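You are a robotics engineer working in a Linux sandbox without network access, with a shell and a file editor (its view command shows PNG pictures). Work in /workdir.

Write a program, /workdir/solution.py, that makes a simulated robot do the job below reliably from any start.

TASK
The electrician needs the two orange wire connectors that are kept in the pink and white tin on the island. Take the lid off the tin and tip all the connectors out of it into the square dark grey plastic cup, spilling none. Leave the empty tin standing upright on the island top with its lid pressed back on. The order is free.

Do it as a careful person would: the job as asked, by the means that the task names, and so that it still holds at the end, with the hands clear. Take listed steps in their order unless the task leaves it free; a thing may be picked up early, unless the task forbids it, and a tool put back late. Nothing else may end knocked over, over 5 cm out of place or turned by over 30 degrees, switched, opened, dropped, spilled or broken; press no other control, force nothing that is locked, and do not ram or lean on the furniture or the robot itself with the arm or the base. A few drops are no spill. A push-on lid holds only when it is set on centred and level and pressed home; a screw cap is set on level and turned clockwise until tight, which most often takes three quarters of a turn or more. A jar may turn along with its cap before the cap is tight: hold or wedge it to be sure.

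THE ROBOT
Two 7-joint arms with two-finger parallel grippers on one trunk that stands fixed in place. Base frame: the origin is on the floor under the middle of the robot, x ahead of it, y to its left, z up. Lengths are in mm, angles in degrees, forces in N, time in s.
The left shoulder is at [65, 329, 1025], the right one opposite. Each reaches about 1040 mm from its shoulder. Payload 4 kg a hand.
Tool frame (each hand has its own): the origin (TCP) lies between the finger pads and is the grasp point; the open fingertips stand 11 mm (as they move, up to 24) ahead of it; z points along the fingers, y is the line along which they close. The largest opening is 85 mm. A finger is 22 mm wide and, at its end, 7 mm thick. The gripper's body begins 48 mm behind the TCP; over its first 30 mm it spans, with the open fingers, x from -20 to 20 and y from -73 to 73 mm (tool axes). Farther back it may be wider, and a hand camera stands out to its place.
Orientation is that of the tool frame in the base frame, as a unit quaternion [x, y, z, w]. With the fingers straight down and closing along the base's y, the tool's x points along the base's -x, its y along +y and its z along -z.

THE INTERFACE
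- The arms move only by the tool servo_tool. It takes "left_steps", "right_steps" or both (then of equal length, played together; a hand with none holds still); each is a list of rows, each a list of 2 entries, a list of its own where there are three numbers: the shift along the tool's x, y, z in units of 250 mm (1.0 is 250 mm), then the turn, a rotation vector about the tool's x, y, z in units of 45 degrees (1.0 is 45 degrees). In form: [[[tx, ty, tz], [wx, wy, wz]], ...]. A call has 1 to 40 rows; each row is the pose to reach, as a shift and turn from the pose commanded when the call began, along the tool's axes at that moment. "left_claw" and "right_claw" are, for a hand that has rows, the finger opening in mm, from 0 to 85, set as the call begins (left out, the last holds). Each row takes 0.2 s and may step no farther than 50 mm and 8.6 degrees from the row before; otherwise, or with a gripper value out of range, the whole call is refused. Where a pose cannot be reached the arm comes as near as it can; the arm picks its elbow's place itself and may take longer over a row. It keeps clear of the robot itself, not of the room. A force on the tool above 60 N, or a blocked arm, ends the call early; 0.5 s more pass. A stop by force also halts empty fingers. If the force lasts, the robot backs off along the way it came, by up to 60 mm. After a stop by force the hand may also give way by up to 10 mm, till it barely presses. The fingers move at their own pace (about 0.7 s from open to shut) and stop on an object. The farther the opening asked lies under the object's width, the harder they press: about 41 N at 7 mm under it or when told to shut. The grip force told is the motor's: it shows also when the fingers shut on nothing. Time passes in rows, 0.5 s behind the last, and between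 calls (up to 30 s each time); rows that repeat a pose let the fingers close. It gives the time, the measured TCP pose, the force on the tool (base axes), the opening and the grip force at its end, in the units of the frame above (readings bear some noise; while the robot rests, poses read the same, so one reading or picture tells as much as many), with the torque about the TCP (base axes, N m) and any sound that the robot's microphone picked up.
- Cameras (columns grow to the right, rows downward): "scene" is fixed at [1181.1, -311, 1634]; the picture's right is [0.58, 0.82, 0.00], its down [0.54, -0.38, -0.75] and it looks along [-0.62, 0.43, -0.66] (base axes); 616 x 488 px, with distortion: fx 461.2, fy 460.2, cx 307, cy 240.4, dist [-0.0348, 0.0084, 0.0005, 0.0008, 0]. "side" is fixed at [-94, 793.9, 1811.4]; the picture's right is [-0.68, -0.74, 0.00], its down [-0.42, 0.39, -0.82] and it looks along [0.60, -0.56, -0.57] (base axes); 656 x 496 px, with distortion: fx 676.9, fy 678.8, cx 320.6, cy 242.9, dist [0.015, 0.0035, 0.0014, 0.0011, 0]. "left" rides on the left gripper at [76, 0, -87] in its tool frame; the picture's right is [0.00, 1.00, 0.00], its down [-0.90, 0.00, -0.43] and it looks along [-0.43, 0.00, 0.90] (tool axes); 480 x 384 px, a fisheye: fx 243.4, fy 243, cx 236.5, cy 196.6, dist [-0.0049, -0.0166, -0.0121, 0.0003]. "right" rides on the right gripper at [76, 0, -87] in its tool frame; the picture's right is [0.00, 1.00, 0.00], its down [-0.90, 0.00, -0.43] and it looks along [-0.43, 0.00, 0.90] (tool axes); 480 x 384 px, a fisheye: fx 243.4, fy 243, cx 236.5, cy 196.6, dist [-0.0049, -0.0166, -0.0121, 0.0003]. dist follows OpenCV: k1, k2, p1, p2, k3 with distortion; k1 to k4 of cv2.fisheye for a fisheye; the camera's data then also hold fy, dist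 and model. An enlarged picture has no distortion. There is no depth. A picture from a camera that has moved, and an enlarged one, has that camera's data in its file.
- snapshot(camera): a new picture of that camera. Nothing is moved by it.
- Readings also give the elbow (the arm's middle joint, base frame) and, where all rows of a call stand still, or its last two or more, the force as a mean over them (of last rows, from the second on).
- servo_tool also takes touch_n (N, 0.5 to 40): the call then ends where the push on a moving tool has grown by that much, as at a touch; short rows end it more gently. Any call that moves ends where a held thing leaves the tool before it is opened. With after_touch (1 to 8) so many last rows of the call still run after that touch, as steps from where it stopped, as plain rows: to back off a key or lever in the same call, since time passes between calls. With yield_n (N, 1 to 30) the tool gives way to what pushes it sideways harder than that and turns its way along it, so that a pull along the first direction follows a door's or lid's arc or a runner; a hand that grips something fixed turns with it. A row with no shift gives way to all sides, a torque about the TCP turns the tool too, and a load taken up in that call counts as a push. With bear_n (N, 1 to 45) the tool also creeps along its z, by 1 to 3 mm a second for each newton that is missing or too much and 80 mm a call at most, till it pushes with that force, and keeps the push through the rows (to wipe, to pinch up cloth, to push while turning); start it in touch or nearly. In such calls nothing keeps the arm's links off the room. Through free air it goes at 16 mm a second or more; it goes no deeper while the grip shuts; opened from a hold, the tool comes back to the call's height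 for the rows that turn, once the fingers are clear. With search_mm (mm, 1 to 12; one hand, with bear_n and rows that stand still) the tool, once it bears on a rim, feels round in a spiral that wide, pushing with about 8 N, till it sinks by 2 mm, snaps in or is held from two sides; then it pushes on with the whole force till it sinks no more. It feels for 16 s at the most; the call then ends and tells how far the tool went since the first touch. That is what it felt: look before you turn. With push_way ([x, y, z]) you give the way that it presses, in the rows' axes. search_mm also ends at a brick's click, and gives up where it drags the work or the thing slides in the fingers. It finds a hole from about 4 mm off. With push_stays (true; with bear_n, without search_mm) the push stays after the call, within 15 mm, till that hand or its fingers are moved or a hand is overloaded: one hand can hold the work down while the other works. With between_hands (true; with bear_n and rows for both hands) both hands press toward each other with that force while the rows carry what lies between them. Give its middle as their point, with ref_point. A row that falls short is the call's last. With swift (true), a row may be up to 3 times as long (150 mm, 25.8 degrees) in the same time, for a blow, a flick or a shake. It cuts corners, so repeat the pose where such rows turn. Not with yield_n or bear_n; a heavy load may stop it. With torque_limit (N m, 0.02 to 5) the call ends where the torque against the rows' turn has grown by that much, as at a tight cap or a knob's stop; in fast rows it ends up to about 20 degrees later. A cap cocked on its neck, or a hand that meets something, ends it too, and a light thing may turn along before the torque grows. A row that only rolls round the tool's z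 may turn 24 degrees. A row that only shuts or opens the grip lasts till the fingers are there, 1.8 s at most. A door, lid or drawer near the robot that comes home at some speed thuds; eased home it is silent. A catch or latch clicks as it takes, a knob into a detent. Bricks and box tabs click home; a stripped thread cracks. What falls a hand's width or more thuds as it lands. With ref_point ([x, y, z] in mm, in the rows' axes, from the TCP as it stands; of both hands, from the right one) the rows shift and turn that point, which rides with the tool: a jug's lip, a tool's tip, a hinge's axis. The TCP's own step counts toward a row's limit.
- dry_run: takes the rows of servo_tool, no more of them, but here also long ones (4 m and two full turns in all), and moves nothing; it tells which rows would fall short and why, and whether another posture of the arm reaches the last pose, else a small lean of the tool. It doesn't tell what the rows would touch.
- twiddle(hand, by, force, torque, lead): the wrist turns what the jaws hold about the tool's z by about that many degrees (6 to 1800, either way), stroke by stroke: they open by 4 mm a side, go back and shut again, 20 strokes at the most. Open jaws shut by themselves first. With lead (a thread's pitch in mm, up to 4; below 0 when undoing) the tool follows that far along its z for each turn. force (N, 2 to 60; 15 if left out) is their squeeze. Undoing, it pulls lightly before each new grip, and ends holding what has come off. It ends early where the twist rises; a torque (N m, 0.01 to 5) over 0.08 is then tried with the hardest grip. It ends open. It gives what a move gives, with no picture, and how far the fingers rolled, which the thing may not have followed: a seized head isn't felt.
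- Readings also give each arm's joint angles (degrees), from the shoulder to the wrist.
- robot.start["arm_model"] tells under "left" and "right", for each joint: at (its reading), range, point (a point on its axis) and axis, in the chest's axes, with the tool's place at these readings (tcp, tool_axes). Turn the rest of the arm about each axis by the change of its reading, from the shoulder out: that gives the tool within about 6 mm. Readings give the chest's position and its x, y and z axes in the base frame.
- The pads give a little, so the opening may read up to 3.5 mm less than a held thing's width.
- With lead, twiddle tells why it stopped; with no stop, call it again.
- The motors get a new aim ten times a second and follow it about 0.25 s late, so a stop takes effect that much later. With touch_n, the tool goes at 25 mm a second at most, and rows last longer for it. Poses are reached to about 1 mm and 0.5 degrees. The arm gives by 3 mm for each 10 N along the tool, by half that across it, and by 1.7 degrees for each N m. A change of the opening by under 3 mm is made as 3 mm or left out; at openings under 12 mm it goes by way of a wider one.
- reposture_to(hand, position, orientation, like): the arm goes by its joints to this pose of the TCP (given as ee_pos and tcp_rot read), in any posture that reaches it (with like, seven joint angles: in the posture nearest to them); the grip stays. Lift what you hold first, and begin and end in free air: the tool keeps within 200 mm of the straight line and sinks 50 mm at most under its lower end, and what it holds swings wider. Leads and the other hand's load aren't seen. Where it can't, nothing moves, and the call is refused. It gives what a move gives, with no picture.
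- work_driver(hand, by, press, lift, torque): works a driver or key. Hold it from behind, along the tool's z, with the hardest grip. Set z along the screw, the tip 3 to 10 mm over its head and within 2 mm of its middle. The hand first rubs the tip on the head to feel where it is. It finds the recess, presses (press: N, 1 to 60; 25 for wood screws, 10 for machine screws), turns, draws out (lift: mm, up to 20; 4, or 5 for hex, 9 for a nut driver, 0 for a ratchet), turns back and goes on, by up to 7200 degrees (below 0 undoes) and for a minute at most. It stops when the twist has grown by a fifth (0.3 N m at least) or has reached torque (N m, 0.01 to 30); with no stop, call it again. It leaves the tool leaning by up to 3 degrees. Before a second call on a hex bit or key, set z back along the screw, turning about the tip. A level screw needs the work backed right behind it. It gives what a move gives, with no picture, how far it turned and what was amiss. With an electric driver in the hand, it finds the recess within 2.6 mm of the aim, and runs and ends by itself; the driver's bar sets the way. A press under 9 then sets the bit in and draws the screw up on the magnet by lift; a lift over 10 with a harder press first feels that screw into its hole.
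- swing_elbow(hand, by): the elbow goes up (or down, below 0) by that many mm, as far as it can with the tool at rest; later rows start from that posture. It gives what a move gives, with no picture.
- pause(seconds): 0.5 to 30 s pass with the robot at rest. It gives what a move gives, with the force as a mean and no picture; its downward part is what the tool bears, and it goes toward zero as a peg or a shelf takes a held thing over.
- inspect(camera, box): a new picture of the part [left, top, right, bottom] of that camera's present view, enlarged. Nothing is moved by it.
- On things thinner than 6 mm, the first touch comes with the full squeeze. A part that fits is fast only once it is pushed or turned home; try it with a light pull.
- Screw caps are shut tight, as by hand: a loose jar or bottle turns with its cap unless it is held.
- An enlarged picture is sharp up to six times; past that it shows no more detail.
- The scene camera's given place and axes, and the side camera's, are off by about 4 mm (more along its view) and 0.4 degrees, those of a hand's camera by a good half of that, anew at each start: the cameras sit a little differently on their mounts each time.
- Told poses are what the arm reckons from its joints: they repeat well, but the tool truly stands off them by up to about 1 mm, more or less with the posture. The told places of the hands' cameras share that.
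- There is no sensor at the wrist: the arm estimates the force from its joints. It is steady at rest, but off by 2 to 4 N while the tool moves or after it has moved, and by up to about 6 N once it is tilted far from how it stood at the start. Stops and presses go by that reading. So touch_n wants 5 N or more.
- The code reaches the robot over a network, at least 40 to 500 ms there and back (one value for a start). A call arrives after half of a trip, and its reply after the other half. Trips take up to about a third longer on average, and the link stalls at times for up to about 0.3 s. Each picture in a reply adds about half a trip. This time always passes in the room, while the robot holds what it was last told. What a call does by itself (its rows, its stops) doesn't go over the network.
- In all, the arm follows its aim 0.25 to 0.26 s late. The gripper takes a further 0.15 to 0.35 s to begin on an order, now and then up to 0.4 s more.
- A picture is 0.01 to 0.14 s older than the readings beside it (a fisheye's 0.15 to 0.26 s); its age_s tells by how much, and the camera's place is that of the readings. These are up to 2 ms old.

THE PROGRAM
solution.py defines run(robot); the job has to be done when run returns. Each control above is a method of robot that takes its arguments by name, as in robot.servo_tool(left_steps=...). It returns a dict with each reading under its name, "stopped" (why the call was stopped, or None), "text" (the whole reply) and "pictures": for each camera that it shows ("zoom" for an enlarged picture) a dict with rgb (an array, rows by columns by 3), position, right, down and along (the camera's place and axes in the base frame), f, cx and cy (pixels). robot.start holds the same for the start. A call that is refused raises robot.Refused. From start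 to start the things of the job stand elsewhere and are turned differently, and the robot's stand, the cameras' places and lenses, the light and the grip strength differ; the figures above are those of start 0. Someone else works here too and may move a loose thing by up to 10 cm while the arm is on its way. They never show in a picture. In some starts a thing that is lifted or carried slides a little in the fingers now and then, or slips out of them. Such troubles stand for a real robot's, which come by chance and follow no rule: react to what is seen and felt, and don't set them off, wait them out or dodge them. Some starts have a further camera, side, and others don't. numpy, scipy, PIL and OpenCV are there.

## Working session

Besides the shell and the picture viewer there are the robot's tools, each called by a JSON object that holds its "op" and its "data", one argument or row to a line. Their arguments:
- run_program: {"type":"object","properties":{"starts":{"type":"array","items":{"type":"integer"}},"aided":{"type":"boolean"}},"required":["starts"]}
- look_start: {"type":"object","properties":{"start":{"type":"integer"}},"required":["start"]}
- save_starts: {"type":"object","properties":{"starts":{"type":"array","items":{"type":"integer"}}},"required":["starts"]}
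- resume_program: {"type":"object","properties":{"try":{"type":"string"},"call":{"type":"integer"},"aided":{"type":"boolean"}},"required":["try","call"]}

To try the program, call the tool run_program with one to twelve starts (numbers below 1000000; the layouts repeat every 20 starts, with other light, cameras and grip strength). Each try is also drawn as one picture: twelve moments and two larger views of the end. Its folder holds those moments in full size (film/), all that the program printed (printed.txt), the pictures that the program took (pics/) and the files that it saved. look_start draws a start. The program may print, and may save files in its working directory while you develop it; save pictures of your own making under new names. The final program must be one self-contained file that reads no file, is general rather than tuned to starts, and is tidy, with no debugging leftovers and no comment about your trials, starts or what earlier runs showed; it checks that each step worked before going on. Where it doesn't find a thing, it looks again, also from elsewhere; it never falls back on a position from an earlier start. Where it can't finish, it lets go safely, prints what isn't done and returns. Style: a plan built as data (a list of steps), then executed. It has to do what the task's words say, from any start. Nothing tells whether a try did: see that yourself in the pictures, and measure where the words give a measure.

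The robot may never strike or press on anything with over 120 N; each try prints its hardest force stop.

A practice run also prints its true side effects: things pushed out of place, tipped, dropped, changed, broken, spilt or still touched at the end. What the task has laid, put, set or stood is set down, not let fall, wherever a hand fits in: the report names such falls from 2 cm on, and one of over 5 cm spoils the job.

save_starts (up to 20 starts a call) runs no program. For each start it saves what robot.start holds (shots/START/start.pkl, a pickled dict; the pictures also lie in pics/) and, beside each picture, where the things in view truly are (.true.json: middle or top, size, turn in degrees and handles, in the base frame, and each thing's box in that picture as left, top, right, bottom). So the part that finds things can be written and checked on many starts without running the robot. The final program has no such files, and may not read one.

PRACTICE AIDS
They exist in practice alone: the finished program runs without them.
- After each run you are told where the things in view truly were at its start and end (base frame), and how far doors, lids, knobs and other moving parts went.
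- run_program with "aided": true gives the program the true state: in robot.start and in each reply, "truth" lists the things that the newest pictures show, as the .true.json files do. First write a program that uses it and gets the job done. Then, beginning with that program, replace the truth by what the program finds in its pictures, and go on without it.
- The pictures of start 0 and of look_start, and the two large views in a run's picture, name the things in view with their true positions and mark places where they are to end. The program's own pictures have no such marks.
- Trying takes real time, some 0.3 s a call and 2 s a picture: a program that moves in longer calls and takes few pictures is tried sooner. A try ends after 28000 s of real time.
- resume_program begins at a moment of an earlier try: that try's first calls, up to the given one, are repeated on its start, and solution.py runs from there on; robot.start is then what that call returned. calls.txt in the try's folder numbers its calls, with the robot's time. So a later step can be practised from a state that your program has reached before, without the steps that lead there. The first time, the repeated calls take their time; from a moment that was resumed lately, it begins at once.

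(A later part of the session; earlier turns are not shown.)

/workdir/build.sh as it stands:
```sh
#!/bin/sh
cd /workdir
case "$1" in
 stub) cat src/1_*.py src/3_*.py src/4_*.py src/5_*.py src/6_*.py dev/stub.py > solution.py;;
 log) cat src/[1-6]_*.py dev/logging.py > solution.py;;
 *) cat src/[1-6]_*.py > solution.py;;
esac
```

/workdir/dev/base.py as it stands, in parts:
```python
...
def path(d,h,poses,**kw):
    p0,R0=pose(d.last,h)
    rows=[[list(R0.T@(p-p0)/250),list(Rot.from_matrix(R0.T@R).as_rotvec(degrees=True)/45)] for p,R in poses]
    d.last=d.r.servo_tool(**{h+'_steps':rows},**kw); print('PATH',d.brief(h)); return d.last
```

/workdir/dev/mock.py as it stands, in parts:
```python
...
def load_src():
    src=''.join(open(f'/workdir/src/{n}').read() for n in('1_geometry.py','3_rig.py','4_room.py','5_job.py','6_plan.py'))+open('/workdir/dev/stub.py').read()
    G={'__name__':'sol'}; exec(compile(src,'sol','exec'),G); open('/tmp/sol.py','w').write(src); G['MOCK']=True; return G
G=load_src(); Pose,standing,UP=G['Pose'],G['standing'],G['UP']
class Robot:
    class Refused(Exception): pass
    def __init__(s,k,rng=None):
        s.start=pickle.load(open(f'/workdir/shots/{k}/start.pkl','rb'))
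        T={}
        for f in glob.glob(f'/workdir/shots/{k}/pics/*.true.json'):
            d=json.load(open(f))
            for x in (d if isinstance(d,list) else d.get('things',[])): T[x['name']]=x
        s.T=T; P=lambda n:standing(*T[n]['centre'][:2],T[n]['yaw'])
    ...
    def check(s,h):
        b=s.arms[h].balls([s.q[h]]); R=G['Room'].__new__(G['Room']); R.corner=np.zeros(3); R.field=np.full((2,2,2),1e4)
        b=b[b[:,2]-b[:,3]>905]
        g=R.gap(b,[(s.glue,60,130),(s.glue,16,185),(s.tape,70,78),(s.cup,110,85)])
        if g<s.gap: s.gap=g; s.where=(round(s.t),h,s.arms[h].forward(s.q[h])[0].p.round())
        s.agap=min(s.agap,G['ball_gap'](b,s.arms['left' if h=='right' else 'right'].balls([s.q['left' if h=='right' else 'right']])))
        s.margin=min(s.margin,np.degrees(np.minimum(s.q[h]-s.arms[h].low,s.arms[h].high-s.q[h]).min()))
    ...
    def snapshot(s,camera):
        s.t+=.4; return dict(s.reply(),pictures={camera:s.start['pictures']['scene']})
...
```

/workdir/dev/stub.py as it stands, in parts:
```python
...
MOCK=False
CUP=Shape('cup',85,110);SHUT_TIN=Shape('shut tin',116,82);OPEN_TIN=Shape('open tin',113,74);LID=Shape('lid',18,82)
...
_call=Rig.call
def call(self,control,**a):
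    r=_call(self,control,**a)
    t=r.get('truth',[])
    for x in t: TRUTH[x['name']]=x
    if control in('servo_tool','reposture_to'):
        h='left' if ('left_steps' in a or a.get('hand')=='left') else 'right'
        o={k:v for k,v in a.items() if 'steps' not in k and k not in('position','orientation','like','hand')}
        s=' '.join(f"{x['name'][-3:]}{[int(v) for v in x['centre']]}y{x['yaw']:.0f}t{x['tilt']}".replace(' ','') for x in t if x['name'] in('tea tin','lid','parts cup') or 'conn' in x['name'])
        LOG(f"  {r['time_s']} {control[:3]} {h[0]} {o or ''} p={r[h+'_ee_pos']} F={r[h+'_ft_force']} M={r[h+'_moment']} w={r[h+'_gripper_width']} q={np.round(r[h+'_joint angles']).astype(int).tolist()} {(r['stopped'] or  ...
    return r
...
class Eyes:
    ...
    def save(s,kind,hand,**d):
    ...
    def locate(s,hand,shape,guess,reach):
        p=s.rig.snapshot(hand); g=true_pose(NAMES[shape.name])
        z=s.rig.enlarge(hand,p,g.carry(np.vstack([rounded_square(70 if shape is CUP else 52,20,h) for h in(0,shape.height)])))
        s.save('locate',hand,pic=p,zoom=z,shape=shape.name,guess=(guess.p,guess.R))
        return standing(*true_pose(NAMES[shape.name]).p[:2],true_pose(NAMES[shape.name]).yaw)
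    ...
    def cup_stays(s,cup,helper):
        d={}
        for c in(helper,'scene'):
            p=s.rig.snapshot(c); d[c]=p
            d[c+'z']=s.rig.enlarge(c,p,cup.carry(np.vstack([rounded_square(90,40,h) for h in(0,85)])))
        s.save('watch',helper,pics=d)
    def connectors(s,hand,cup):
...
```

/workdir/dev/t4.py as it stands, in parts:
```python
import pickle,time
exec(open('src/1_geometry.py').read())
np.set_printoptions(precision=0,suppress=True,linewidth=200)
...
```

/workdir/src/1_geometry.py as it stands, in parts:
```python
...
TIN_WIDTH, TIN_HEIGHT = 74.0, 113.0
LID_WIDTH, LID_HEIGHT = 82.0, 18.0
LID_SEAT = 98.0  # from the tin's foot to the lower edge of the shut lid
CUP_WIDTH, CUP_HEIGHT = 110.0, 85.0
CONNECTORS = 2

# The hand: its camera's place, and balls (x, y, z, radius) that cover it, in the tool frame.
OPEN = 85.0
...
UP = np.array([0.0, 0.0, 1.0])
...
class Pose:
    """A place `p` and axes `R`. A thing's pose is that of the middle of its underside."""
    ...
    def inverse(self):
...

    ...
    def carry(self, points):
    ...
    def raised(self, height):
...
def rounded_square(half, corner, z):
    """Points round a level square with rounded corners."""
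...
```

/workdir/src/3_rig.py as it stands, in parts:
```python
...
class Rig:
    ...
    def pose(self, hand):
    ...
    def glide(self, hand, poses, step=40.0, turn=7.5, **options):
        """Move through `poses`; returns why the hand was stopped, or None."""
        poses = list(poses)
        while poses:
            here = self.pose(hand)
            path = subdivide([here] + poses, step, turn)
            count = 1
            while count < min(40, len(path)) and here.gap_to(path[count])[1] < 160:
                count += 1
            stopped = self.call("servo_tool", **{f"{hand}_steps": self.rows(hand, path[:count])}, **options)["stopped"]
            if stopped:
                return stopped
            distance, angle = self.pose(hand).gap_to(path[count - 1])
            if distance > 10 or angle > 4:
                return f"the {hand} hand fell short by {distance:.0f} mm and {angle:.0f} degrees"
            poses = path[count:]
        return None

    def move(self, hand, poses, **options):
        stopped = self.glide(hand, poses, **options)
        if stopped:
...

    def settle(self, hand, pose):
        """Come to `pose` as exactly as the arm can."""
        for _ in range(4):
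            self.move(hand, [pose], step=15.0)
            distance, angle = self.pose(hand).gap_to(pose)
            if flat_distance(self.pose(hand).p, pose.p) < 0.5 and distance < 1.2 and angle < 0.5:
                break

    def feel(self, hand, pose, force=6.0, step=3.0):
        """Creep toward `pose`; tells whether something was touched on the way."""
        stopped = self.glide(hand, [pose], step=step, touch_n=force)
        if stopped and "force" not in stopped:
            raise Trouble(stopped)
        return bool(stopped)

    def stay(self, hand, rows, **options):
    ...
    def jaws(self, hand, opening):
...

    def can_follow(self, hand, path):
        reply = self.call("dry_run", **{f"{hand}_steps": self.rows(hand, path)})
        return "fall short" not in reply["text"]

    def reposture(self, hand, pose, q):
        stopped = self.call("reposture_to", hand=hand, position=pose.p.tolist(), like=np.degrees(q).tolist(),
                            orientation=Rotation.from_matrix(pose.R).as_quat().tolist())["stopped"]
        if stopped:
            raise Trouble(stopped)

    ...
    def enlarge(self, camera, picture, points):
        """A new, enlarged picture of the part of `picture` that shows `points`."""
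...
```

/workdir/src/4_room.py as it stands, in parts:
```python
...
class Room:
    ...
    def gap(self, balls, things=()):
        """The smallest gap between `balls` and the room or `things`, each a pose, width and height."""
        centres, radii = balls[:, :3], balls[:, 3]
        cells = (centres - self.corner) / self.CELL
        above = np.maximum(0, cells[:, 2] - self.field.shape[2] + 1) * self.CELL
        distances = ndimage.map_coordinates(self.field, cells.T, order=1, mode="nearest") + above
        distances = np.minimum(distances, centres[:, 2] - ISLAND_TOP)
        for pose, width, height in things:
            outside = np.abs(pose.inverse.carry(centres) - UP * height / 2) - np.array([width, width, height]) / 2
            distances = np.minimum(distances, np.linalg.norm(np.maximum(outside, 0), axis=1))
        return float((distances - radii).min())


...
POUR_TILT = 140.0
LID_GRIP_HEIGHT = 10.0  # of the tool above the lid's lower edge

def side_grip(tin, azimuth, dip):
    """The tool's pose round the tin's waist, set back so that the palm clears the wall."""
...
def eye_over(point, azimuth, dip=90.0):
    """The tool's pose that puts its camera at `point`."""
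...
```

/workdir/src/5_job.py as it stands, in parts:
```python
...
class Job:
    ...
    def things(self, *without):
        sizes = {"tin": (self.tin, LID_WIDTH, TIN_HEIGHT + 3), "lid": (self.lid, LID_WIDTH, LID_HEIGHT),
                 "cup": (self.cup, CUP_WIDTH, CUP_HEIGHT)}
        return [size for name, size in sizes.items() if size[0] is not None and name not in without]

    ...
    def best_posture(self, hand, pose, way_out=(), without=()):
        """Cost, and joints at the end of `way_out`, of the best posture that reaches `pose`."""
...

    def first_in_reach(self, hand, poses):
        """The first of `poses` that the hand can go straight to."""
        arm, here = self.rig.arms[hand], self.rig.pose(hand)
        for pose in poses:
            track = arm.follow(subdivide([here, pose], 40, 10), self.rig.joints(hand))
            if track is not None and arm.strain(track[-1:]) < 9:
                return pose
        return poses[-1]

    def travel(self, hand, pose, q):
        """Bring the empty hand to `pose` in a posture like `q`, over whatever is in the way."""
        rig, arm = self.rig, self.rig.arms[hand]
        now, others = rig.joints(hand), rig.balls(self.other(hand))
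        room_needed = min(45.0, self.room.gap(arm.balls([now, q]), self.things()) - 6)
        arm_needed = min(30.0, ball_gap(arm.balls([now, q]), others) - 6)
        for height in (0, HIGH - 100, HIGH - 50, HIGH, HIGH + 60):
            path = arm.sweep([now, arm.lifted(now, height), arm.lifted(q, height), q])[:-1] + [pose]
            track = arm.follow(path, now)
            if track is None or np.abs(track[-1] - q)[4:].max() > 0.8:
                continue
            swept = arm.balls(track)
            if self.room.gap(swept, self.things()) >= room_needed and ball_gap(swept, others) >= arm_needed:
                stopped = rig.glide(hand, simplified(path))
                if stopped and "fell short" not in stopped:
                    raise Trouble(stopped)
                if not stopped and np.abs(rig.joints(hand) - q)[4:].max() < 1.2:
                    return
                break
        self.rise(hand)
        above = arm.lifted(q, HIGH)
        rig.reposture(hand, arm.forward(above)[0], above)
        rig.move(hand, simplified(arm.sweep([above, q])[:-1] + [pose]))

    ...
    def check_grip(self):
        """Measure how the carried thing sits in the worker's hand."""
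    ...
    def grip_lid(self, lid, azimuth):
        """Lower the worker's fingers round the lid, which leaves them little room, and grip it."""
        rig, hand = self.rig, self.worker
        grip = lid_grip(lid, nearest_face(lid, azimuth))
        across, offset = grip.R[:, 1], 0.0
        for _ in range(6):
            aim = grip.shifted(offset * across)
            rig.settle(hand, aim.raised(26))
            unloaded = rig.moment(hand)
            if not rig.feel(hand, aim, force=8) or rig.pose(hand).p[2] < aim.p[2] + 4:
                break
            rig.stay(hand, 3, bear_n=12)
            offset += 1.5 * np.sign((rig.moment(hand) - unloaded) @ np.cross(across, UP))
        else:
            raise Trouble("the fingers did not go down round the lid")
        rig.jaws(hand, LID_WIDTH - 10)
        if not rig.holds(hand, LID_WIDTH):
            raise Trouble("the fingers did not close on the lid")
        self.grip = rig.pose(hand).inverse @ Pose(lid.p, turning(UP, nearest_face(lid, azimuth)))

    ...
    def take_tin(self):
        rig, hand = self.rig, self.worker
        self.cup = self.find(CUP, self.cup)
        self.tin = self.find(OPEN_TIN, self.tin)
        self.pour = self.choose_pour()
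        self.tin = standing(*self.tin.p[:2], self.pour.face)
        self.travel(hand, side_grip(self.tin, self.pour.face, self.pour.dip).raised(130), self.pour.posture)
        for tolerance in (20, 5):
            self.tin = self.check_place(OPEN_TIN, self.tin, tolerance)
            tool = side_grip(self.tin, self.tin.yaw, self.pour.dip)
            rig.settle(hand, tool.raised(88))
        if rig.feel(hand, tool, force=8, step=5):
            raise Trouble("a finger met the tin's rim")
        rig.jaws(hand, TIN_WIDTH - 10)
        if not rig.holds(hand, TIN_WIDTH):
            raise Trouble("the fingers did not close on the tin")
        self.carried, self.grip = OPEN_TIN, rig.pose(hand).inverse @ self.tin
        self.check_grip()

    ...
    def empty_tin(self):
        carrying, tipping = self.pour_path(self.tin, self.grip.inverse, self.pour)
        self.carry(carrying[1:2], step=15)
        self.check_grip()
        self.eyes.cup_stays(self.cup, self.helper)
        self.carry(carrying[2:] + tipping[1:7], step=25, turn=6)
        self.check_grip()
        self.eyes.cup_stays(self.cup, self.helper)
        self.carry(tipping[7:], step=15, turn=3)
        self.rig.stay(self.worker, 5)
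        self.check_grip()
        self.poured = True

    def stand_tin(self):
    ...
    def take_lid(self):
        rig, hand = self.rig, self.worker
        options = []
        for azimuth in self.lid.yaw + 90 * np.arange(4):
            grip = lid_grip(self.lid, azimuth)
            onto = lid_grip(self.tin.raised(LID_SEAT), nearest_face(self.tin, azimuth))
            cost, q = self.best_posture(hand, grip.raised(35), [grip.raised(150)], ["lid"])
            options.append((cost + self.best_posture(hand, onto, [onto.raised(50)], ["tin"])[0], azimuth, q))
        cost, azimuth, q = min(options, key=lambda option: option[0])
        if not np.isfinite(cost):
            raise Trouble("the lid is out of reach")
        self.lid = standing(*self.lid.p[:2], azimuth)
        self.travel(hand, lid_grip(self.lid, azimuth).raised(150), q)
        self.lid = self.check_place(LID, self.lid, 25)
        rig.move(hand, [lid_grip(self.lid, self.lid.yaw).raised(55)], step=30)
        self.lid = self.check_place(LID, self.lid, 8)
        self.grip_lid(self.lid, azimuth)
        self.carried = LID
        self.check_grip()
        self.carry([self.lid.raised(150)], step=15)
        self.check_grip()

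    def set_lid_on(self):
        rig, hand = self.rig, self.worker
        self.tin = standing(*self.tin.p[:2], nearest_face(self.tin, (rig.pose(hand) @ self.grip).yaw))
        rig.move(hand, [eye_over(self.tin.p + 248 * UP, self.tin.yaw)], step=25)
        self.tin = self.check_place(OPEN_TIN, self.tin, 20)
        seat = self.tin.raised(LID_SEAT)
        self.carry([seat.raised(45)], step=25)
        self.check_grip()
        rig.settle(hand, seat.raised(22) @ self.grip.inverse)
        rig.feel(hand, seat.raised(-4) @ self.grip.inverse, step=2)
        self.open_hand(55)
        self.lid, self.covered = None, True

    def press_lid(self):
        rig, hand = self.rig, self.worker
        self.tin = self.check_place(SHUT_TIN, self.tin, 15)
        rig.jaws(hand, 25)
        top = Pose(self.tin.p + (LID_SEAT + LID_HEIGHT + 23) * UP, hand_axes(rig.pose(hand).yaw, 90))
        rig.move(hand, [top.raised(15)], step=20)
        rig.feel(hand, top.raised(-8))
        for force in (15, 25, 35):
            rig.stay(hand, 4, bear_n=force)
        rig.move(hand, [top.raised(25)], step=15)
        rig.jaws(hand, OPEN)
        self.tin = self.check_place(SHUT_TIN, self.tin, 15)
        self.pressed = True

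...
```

View /workdir/dev/m1.png

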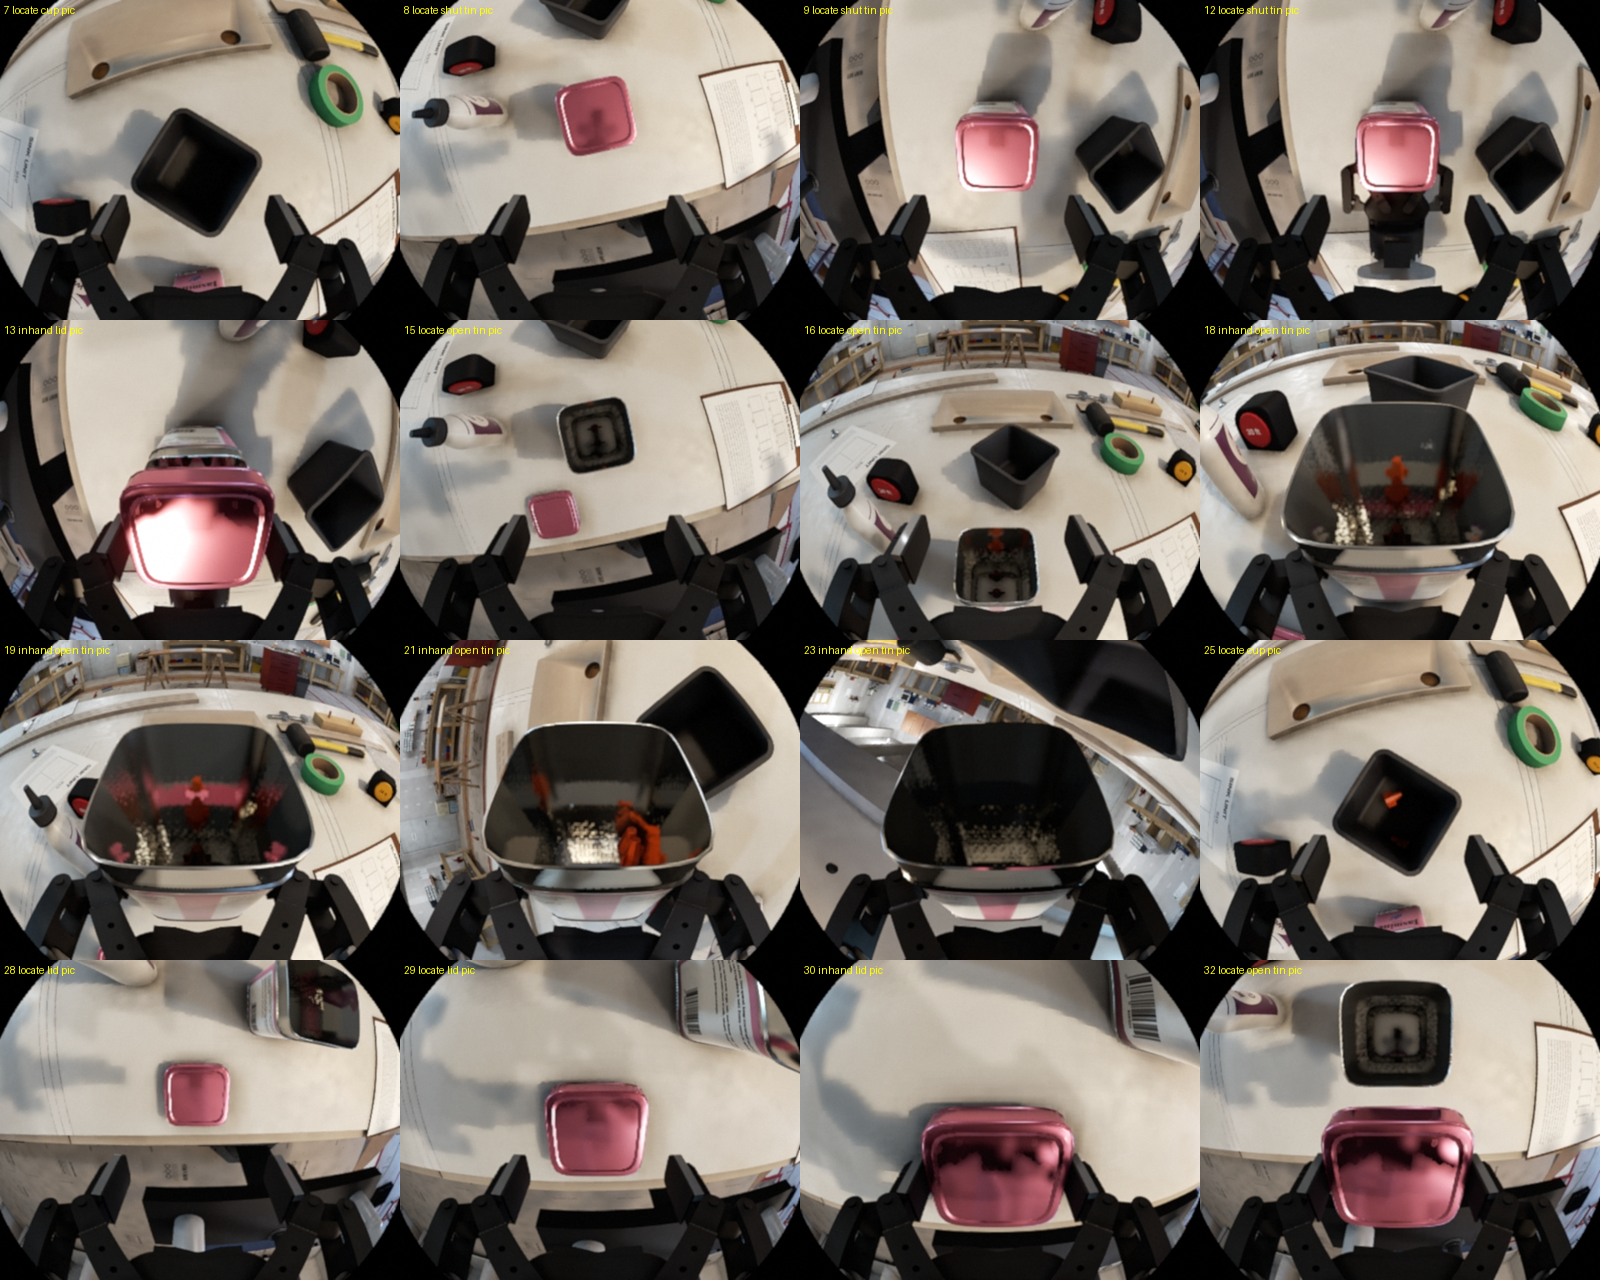

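```bash
cd /workdir && python - <<'E'
def sub(p,a,b):
    s=open(p).read(); assert a in s,(p,a); open(p,'w').write(s.replace(a,b))
sub('src/3_rig.py','''        poses = list(poses)
        while poses:''','''        poses, tries = list(poses), 2
        while poses:''')
sub('src/3_rig.py','''            if distance > 10 or angle > 4:
                return f"the {hand} hand fell short by {distance:.0f} mm and {angle:.0f} degrees"
            poses = path[count:]''','''            poses = path[count:]
            if distance > 30 or angle > 8 or (distance > 5 or angle > 3) and not tries:
                return f"the {hand} hand fell short by {distance:.0f} mm and {angle:.0f} degrees"
            if distance > 5 or angle > 3:
                poses, tries = path[count - 1:], tries - 1''')
s=open('src/3_rig.py').read()
a=s.index('    def settle('); b=s.index('    def feel(')
s=s[:a]+s[b:]
a=s.index('    def can_follow('); b=s.index('    def reposture(')
s=s[:a]+s[b:]
open('src/3_rig.py','w').write(s)
sub('src/4_room.py','''each a pose, width and height."""''','''each a pose and a shape."""''')
sub('src/4_room.py','''        for pose, width, height in things:
            outside = np.abs(pose.inverse.carry(centres) - UP * height / 2) - np.array([width, width, height]) / 2
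            distances = np.minimum(distances, np.linalg.norm(np.maximum(outside, 0), axis=1))
''','''        for pose, shape in things:
            local = pose.inverse.carry(centres)
            beside = np.linalg.norm(np.maximum(np.abs(local[:, :2]) - shape.width / 2 + CORNER, 0), axis=1) - CORNER
            over = local[:, 2] - shape.height
            distances = np.minimum(distances, np.hypot(np.maximum(beside, 0), np.maximum(over, 0)))
''')
sub('src/1_geometry.py','CONNECTORS = 2\n','CORNER = 12.0  # the least radius of their upright edges\n')
J='src/5_job.py'
sub(J,'''        sizes = {"tin": (self.tin, LID_WIDTH, TIN_HEIGHT + 3), "lid": (self.lid, LID_WIDTH, LID_HEIGHT),
                 "cup": (self.cup, CUP_WIDTH, CUP_HEIGHT)}
        return [size for name, size in sizes.items() if size[0] is not None and name not in without]''','''        known = {"tin": (self.tin, SHUT_TIN), "lid": (self.lid, LID), "cup": (self.cup, CUP)}
        return [thing for name, thing in known.items() if thing[0] is not None and name not in without]''')
s=open(J).read(); a=s.index('    def first_in_reach('); b=s.index('    def travel('); open(J,'w').write(s[:a]+s[b:])
sub(J,"rig.settle(hand, aim.raised(26))","rig.move(hand, [aim.raised(26)], step=15)")
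sub(J,'''            tool = side_grip(self.tin, self.tin.yaw, self.pour.dip)
            rig.settle(hand, tool.raised(88))''','''            tool = side_grip(self.tin, self.tin.yaw, self.pour.dip)
            rig.move(hand, [tool.raised(88)], step=15)''')
sub(J,"rig.settle(hand, seat.raised(22) @ self.grip.inverse)","self.carry([seat.raised(22)], step=8)")
sub(J,'''            cost, q = self.best_posture(hand, grip.raised(35), [grip.raised(150)], ["lid"])
            options.append((cost + self.best_posture(hand, onto, [onto.raised(50)], ["tin"])[0], azimuth, q))''','''            sighting = eye_over(self.tin.p + SIGHT_HEIGHT * UP, onto.yaw)
            cost, q = self.best_posture(hand, grip.raised(35), [grip.raised(150)], ["lid"])
            options.append((cost + self.best_posture(hand, onto, [onto.raised(50), sighting], ["tin"])[0], azimuth, q))''')
sub(J,"self.tin.p + 248 * UP","self.tin.p + SIGHT_HEIGHT * UP")
sub('src/4_room.py',"LID_GRIP_HEIGHT = 10.0","SIGHT_HEIGHT = 248.0  # of the camera above the island, for measuring the tin past the held lid\nLID_GRIP_HEIGHT = 11.0")
sub(J,'''        rig.jaws(hand, 25)
''','''        rig.jaws(hand, 0)
''')
sub(J,'''(LID_SEAT + LID_HEIGHT + 23) * UP''','''(LID_SEAT + LID_HEIGHT + 24) * UP''')
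sub(J,'''        for force in (15, 25, 35):
            rig.stay(hand, 4, bear_n=force)
        rig.move(hand, [top.raised(25)], step=15)
        rig.jaws(hand, OPEN)
''','''        for force in (15, 30):
            rig.stay(hand, 5, bear_n=force)
        rig.glide(hand, [top.raised(15)], step=5)
        rig.move(hand, [top.raised(30)], step=10, **{f"{hand}_claw": OPEN})
''')
sub('dev/mock.py',"[(s.glue,60,130),(s.glue,16,185),(s.tape,70,78),(s.cup,110,85)]","[(s.glue,S('',130,60)),(s.glue,S('',185,24)),(s.tape,S('',78,70)),(s.cup,S('',85,110))]")
sub('dev/mock.py',"class Robot:","S=G['Shape']\nclass Robot:")
# dev: commanded pose tracking
sub('dev/stub.py','''    r=_call(self,control,**a)
''','''    h0='left' if 'left_steps' in a else 'right'
    before=self.pose(h0)
    r=_call(self,control,**a)
    if control=='servo_tool' and not MOCK:
        t,w=a[h0+'_steps'][-1]; D=Pose(np.array(t)*250,Rotation.from_rotvec(np.array(w)*45,degrees=True).as_matrix())
        now=self.pose(h0)
        with open('servo.pkl','ab') as f: pickle.dump((h0,before.p,before.R,D.p,D.R,now.p,now.R,r['stopped'],[k for k in a if 'steps' not in k]),f)
    if control=='reposture_to' and not MOCK:
        with open('servo.pkl','ab') as f: pickle.dump(None,f)
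''')
sub('dev/stub.py',"""        for c in(helper,'scene'):
            p=s.rig.snapshot(c); d[c]=p
            d[c+'z']=s.rig.enlarge(c,p,cup.carry(np.vstack([rounded_square(90,40,h) for h in(0,85)])))
        s.save('watch',helper,pics=d)""","""        return""")
sub('dev/stub.py',"""        z=s.rig.enlarge(hand,p,g.carry(np.vstack([rounded_square(70 if shape is CUP else 52,20,h) for h in(0,shape.height)])))
""","""        z=None if shape is CUP or reach>100 or N[0]%3 else s.rig.enlarge(hand,p,g.carry(np.vstack([rounded_square(52,20,h) for h in(0,shape.height)])))
""")
sub(J,'''        self.rig.stay(self.worker, 5)
        self.check_grip()
''','''        self.rig.stay(self.worker, 5)
        self.carry(tipping[-2:5:-1], step=25, turn=6)
        self.check_grip()
''')
E
export OMP_NUM_THREADS=1 OPENBLAS_NUM_THREADS=1; python dev/mock.py 0 3 5 16 18| grep -v Done; ./build.sh stub
```

```text
== layout 3 [630. 282.] 90 [905. 295.]
pour cost 2.6 360.0 25.0 0 1 1020.0
   t=204 cpu=6 calls=69 repost=1 short=0 gap=16@(78, 'left', array([520., 390., 902.])) armgap=19 jm=4
== layout 5 [630. 302.] 90 [780. 180.]
pour cost 1.0 360.0 33.0 0 -1 1020.0
   t=179 cpu=6 calls=68 repost=0 short=0 gap=-0@(41, 'right', array([630., 224., 965.])) armgap=19 jm=4
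== layout 16 [630. 226.] 90 [781. 249.]
pour cost 6.2 360.0 33.0 0 1 1110.0
   t=186 cpu=6 calls=68 repost=0 short=0 gap=15@(154, 'left', array([520., 330., 901.])) armgap=19 jm=3
== layout 18 [580. 160.] 90 [864.  71.]
pour cost 0.5 269.9999999947405 25.0 25 -1 1020.0
   t=220 cpu=7 calls=72 repost=3 short=0 gap=16@(68, 'left', array([700., 240., 902.])) armgap=-5 jm=2
```

{"op": "run_program", "data": {
  "starts": [20,43,25,36,38,33],
  "aided": true
}}

```text
start 20: the program ran to its end; ended at 185 s after 107 calls; force stops 0; side effects: none; picture: runs/009_start20/film.png
truly, at the start (base frame, mm): tea tin middle [581.0, 210.0, 946.0], turned 90.0 degrees; parts cup middle [719.0, 301.0, 932.0], turned 9.0 degrees; island top top [1000.0, 0.0, 890.0], turned 90.0 degrees; lid middle [581.0, 210.0, 997.0], turned 90.0 degrees; fitting list middle [575.0, -95.0, 893.0], its own corners [[662.0, 58.0, 893.0], [448.0, 28.0, 893.0], [487.0, -248.0, 893.0], [701.0, -218.0, 893.0]], 100% lying open; clipboard middle [577.0, -113.0, 896.0], turned -172.0 degrees
truly, at the end (base frame, mm): tea tin middle [582.0, 211.0, 946.0], turned 91.0 degrees; parts cup middle [719.0, 301.0, 932.0], turned 9.0 degrees; wire connector middle [742.0, 272.0, 900.0], turned -139.0 degrees; wire connector middle [706.0, 305.0, 900.0], turned 109.0 degrees; island top top [1000.0, 0.0, 890.0], turned 90.0 degrees; lid middle [582.0, 211.0, 997.0], turned 90.0 degrees; glue bottle middle [688.0, 427.0, 982.0], turned 55.0 degrees; first clipboard clip middle [597.0, -254.0, 908.0], turned to -0.0 degrees (shut 0.0, open 30.0); clipboard middle [577.0, -113.0, 896.0], turned -172.0 degrees; fitting list middle [575.0, -95.0, 893.0], its own corners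 [[662.0, 58.0, 893.0], [448.0, 28.0, 893.0], [487.0, -248.0, 893.0], [701.0, -218.0, 893.0]], 100% lying open; tape measure middle [793.0, 439.0, 929.0], turned 80.0 degrees
truly, parts that move: first clipboard clip turns from 0 (shut) to 30 (open) degrees: -0 at the start, -0 to -0 on the way, -0 at the end; island pan unit upper drawer slides from 0 (shut) to 454 (open) mm: 0 at the start, 0 to 0 on the way, 0 at the end; yellow tape measure hook slides from 0 (shut) to 75 (open) mm: -0 at the start, -0 to -0 on the way, -0 at the end; island pan unit centre drawer slides from 0 (shut) to 454 (open) mm: 0 at the start, 0 to 0 on the way, 0 at the end
pour cost 6.7 360.0 25.0 50 1 1020.0
Done: the connectors are in the cup and the tin stands shut.

start 43: the program ran to its end; ended at 210 s after 108 calls; force stops 0; side effects: none; picture: runs/009_start43/film.png
truly, at the start (base frame, mm): tea tin middle [630.0, 282.0, 946.0], turned 90.0 degrees; parts cup middle [905.0, 295.0, 932.0], turned 12.0 degrees; island top top [1000.0, -50.0, 890.0], turned 90.0 degrees; fitting list middle [575.0, -145.0, 893.0], its own corners [[662.0, 8.0, 893.0], [448.0, -22.0, 893.0], [487.0, -298.0, 893.0], [701.0, -268.0, 893.0]], 100% lying open; lid middle [630.0, 282.0, 997.0], turned 90.0 degrees; clipboard middle [577.0, -163.0, 896.0], turned -172.0 degrees
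truly, at the end (base frame, mm): tea tin middle [635.0, 283.0, 946.0], turned 90.0 degrees; parts cup middle [905.0, 295.0, 932.0], turned 12.0 degrees; wire connector middle [902.0, 281.0, 900.0], turned 151.0 degrees; wire connector middle [886.0, 269.0, 900.0], turned 56.0 degrees; island top top [1000.0, -50.0, 890.0], turned 90.0 degrees; lid middle [635.0, 283.0, 997.0], turned 90.0 degrees; glue bottle middle [688.0, 377.0, 982.0], turned 55.0 degrees; tape measure middle [793.0, 389.0, 929.0], turned 80.0 degrees; first clipboard clip middle [597.0, -304.0, 908.0], turned to -0.0 degrees (shut 0.0, open 30.0); clipboard middle [577.0, -163.0, 896.0], turned -172.0 degrees; fitting list middle [575.0, -145.0, 893.0], its own corners [[662.0, 8.0, 893.0], [448.0, -22.0, 893.0], [487.0, -298.0, 893.0], [701.0, -268.0, 893.0]], 100% lying open; red tape measure hook middle [797.0, 410.0, 901.0], slid to -0.0 (shut 0.0, open 75.0); island pan unit upper drawer middle [648.0, 222.0, 775.0], slid to 0.0 (shut 0.0, open 454.0)
truly, parts that move: first clipboard clip turns from 0 (shut) to 30 (open) degrees: -0 at the start, -0 to -0 on the way, -0 at the end; red tape measure hook slides from 0 (shut) to 75 (open) mm: -0 at the start, -0 to -0 on the way, -0 at the end; island pan unit upper drawer slides from 0 (shut) to 454 (open) mm: 0 at the start, 0 to 0 on the way, 0 at the end; island pan unit centre drawer slides from 0 (shut) to 454 (open) mm: 0 at the start, 0 to 0 on the way, 0 at the end
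pour cost 2.6 360.0 25.0 0 1 1020.0
Could not tip the connectors into the cup: the open tin has slipped
Done: the connectors are in the cup and the tin stands shut.

start 25: the program ran to its end; ended at 185 s after 106 calls; force stops 0; side effects: none; picture: runs/009_start25/film.png
truly, at the start (base frame, mm): tea tin middle [630.0, 302.0, 946.0], turned 90.0 degrees; parts cup middle [780.0, 180.0, 932.0], turned -141.0 degrees; island top top [1000.0, 0.0, 890.0], turned 90.0 degrees; fitting list middle [575.0, -95.0, 893.0], its own corners [[662.0, 58.0, 893.0], [448.0, 28.0, 893.0], [487.0, -248.0, 893.0], [701.0, -218.0, 893.0]], 100% lying open; lid middle [630.0, 302.0, 997.0], turned 90.0 degrees; clipboard middle [577.0, -113.0, 896.0], turned -172.0 degrees
truly, at the end (base frame, mm): tea tin middle [633.0, 303.0, 946.0], turned 91.0 degrees; parts cup middle [780.0, 180.0, 932.0], turned -141.0 degrees; wire connector middle [757.0, 184.0, 900.0], turned 155.0 degrees; wire connector middle [788.0, 214.0, 900.0], turned -41.0 degrees; island top top [1000.0, 0.0, 890.0], turned 90.0 degrees; lid middle [633.0, 303.0, 997.0], turned 90.0 degrees; glue bottle middle [688.0, 427.0, 982.0], turned 55.0 degrees; first clipboard clip middle [597.0, -254.0, 908.0], turned to -0.0 degrees (shut 0.0, open 30.0); tape measure middle [793.0, 439.0, 929.0], turned 80.0 degrees; clipboard middle [577.0, -113.0, 896.0], turned -172.0 degrees; red tape measure hook middle [797.0, 460.0, 901.0], slid to -0.0 (shut 0.0, open 75.0); fitting list middle [575.0, -95.0, 893.0], its own corners [[662.0, 58.0, 893.0], [448.0, 28.0, 893.0], [487.0, -248.0, 893.0], [701.0, -218.0, 893.0]], 100% lying open; island pan unit upper drawer middle [648.0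, 272.0, 775.0], slid to 0.0 (shut 0.0, open 454.0)
truly, parts that move: first clipboard clip turns from 0 (shut) to 30 (open) degrees: -0 at the start, -0 to -0 on the way, -0 at the end; island pan unit upper drawer slides from 0 (shut) to 454 (open) mm: 0 at the start, 0 to 0 on the way, 0 at the end; red tape measure hook slides from 0 (shut) to 75 (open) mm: -0 at the start, -0 to -0 on the way, -0 at the end; island pan unit centre drawer slides from 0 (shut) to 454 (open) mm: 0 at the start, 0 to 0 on the way, 0 at the end
pour cost 1.0 360.0 33.0 0 -1 1020.0
Could not tip the connectors into the cup: the open tin has slipped
Done: the connectors are in the cup and the tin stands shut.

start 36: the program ran to its end; ended at 180 s after 106 calls; force stops 0; side effects: none; picture: runs/009_start36/film.png
truly, at the start (base frame, mm): tea tin middle [630.0, 226.0, 946.0], turned 90.0 degrees; parts cup middle [781.0, 249.0, 932.0], turned -75.0 degrees; island top top [1000.0, -50.0, 890.0], turned 90.0 degrees; fitting list middle [575.0, -145.0, 893.0], its own corners [[662.0, 8.0, 893.0], [448.0, -22.0, 893.0], [487.0, -298.0, 893.0], [701.0, -268.0, 893.0]], 100% lying open; lid middle [630.0, 226.0, 997.0], turned 90.0 degrees; clipboard middle [577.0, -163.0, 896.0], turned -172.0 degrees
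truly, at the end (base frame, mm): tea tin middle [632.0, 227.0, 946.0], turned 90.0 degrees; parts cup middle [781.0, 249.0, 932.0], turned -75.0 degrees; wire connector middle [809.0, 253.0, 900.0], turned -4.0 degrees; wire connector middle [754.0, 225.0, 900.0], turned 160.0 degrees; island top top [1000.0, -50.0, 890.0], turned 90.0 degrees; lid middle [632.0, 227.0, 998.0], turned 90.0 degrees; glue bottle middle [688.0, 377.0, 982.0], turned 55.0 degrees; first clipboard clip middle [597.0, -304.0, 908.0], turned to -0.0 degrees (shut 0.0, open 30.0); clipboard middle [577.0, -163.0, 896.0], turned -172.0 degrees; tape measure middle [793.0, 389.0, 929.0], turned 80.0 degrees; fitting list middle [575.0, -145.0, 893.0], its own corners [[662.0, 8.0, 893.0], [448.0, -22.0, 893.0], [487.0, -298.0, 893.0], [701.0, -268.0, 893.0]], 100% lying open; red tape measure hook middle [797.0, 410.0, 901.0], slid to -0.0 (shut 0.0, open 75.0); island pan unit upper drawer middle [648.0, 222.0, 775.0], slid to 0.0 (shut 0.0, open 454.0)
truly, parts that move: first clipboard clip turns from 0 (shut) to 30 (open) degrees: -0 at the start, -0 to -0 on the way, -0 at the end; red tape measure hook slides from 0 (shut) to 75 (open) mm: -0 at the start, -0 to -0 on the way, -0 at the end; island pan unit upper drawer slides from 0 (shut) to 454 (open) mm: 0 at the start, 0 to 0 on the way, 0 at the end; island pan unit centre drawer slides from 0 (shut) to 454 (open) mm: 0 at the start, 0 to 0 on the way, 0 at the end
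pour cost 6.7 359.0 25.0 0 1 1020.0
Done: the connectors are in the cup and the tin stands shut.

start 38: the program ran to its end; ended at 200 s after 105 calls; force stops 0; side effects: none; picture: runs/009_start38/film.png
truly, at the start (base frame, mm): tea tin middle [580.0, 160.0, 946.0], turned 90.0 degrees; parts cup middle [864.0, 71.0, 932.0], turned 112.0 degrees; island top top [1000.0, -50.0, 890.0], turned 90.0 degrees; lid middle [580.0, 160.0, 997.0], turned 90.0 degrees; fitting list middle [575.0, -145.0, 893.0], its own corners [[662.0, 8.0, 893.0], [448.0, -22.0, 893.0], [487.0, -298.0, 893.0], [701.0, -268.0, 893.0]], 100% lying open; clipboard middle [577.0, -163.0, 896.0], turned -172.0 degrees; first clipboard clip middle [597.0, -304.0, 908.0], turned to -0.0 degrees (shut 0.0, open 30.0)
truly, at the end (base frame, mm): tea tin middle [589.0, 161.0, 946.0], turned 90.0 degrees; parts cup middle [864.0, 71.0, 932.0], turned 112.0 degrees; wire connector middle [850.0, 50.0, 900.0], turned -152.0 degrees; wire connector middle [898.0, 57.0, 900.0], turned -142.0 degrees; island top top [1000.0, -50.0, 890.0], turned 90.0 degrees; lid middle [589.0, 161.0, 997.0], turned 90.0 degrees; glue bottle middle [688.0, 377.0, 982.0], turned 55.0 degrees; first clipboard clip middle [597.0, -304.0, 908.0], turned to -0.0 degrees (shut 0.0, open 30.0); clipboard middle [577.0, -163.0, 896.0], turned -172.0 degrees; fitting list middle [575.0, -145.0, 893.0], its own corners [[662.0, 8.0, 893.0], [448.0, -22.0, 893.0], [487.0, -298.0, 893.0], [701.0, -268.0, 893.0]], 100% lying open; tape measure middle [793.0, 389.0, 929.0], turned 80.0 degrees; island pan unit upper drawer middle [648.0, 222.0, 775.0], slid to 0.0 (shut 0.0, open 454.0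)
truly, parts that move: first clipboard clip turns from 0 (shut) to 30 (open) degrees: -0 at the start, -0 to -0 on the way, -0 at the end; island pan unit upper drawer slides from 0 (shut) to 454 (open) mm: 0 at the start, 0 to 0 on the way, 0 at the end; yellow tape measure hook slides from 0 (shut) to 75 (open) mm: -0 at the start, -0 to -0 on the way, -0 at the end; island pan unit centre drawer slides from 0 (shut) to 454 (open) mm: 0 at the start, 0 to 0 on the way, 0 at the end
pour cost 1.2 360.0 25.0 -25 1 1020.0
Done: the connectors are in the cup and the tin stands shut.

start 33: the program ran to its end; ended at 188 s after 108 calls; force stops 0; side effects: none; picture: runs/009_start33/film.png
truly, at the start (base frame, mm): tea tin middle [682.0, 210.0, 946.0], turned 90.0 degrees; parts cup middle [855.0, 270.0, 932.0], turned -138.0 degrees; island top top [1000.0, 0.0, 890.0], turned 90.0 degrees; fitting list middle [575.0, -95.0, 893.0], its own corners [[662.0, 58.0, 893.0], [448.0, 28.0, 893.0], [487.0, -248.0, 893.0], [701.0, -218.0, 893.0]], 100% lying open; clipboard middle [577.0, -113.0, 896.0], turned -172.0 degrees; first clipboard clip middle [597.0, -254.0, 908.0], turned to -0.0 degrees (shut 0.0, open 30.0); lid middle [682.0, 210.0, 997.0], turned 90.0 degrees
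truly, at the end (base frame, mm): tea tin middle [683.0, 211.0, 946.0], turned 90.0 degrees; parts cup middle [854.0, 270.0, 932.0], turned -138.0 degrees; wire connector middle [842.0, 255.0, 906.0], turned 10.0 degrees; wire connector middle [882.0, 288.0, 900.0], turned -115.0 degrees; island top top [1000.0, 0.0, 890.0], turned 90.0 degrees; lid middle [683.0, 211.0, 997.0], turned 90.0 degrees; glue bottle middle [688.0, 427.0, 982.0], turned 55.0 degrees; first clipboard clip middle [597.0, -254.0, 908.0], turned to -0.0 degrees (shut 0.0, open 30.0); tape measure middle [793.0, 439.0, 929.0], turned 80.0 degrees; clipboard middle [577.0, -113.0, 896.0], turned -172.0 degrees; fitting list middle [575.0, -95.0, 893.0], its own corners [[662.0, 58.0, 893.0], [448.0, 28.0, 893.0], [487.0, -248.0, 893.0], [701.0, -218.0, 893.0]], 100% lying open; red tape measure hook middle [797.0, 460.0, 901.0], slid to -0.0 (shut 0.0, open 75.0); island pan unit upper drawer middle [648.0, 272.0, 775.0], slid to 0.0 (shut 0.0, open 454.0)
truly, parts that move: first clipboard clip turns from 0 (shut) to 30 (open) degrees: -0 at the start, -0 to -0 on the way, -0 at the end; island pan unit upper drawer slides from 0 (shut) to 454 (open) mm: 0 at the start, 0 to 0 on the way, 0 at the end; red tape measure hook slides from 0 (shut) to 75 (open) mm: -0 at the start, -0 to -0 on the way, -0 at the end; yellow tape measure hook slides from 0 (shut) to 75 (open) mm: -0 at the start, -0 to -0 on the way, -0 at the end; island pan unit centre drawer slides from 0 (shut) to 454 (open) mm: 0 at the start, 0 to 0 on the way, 0 at the end
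pour cost 0.0 360.0 25.0 0 -1 1020.0
Done: the connectors are in the cup and the tin stands shut.
```

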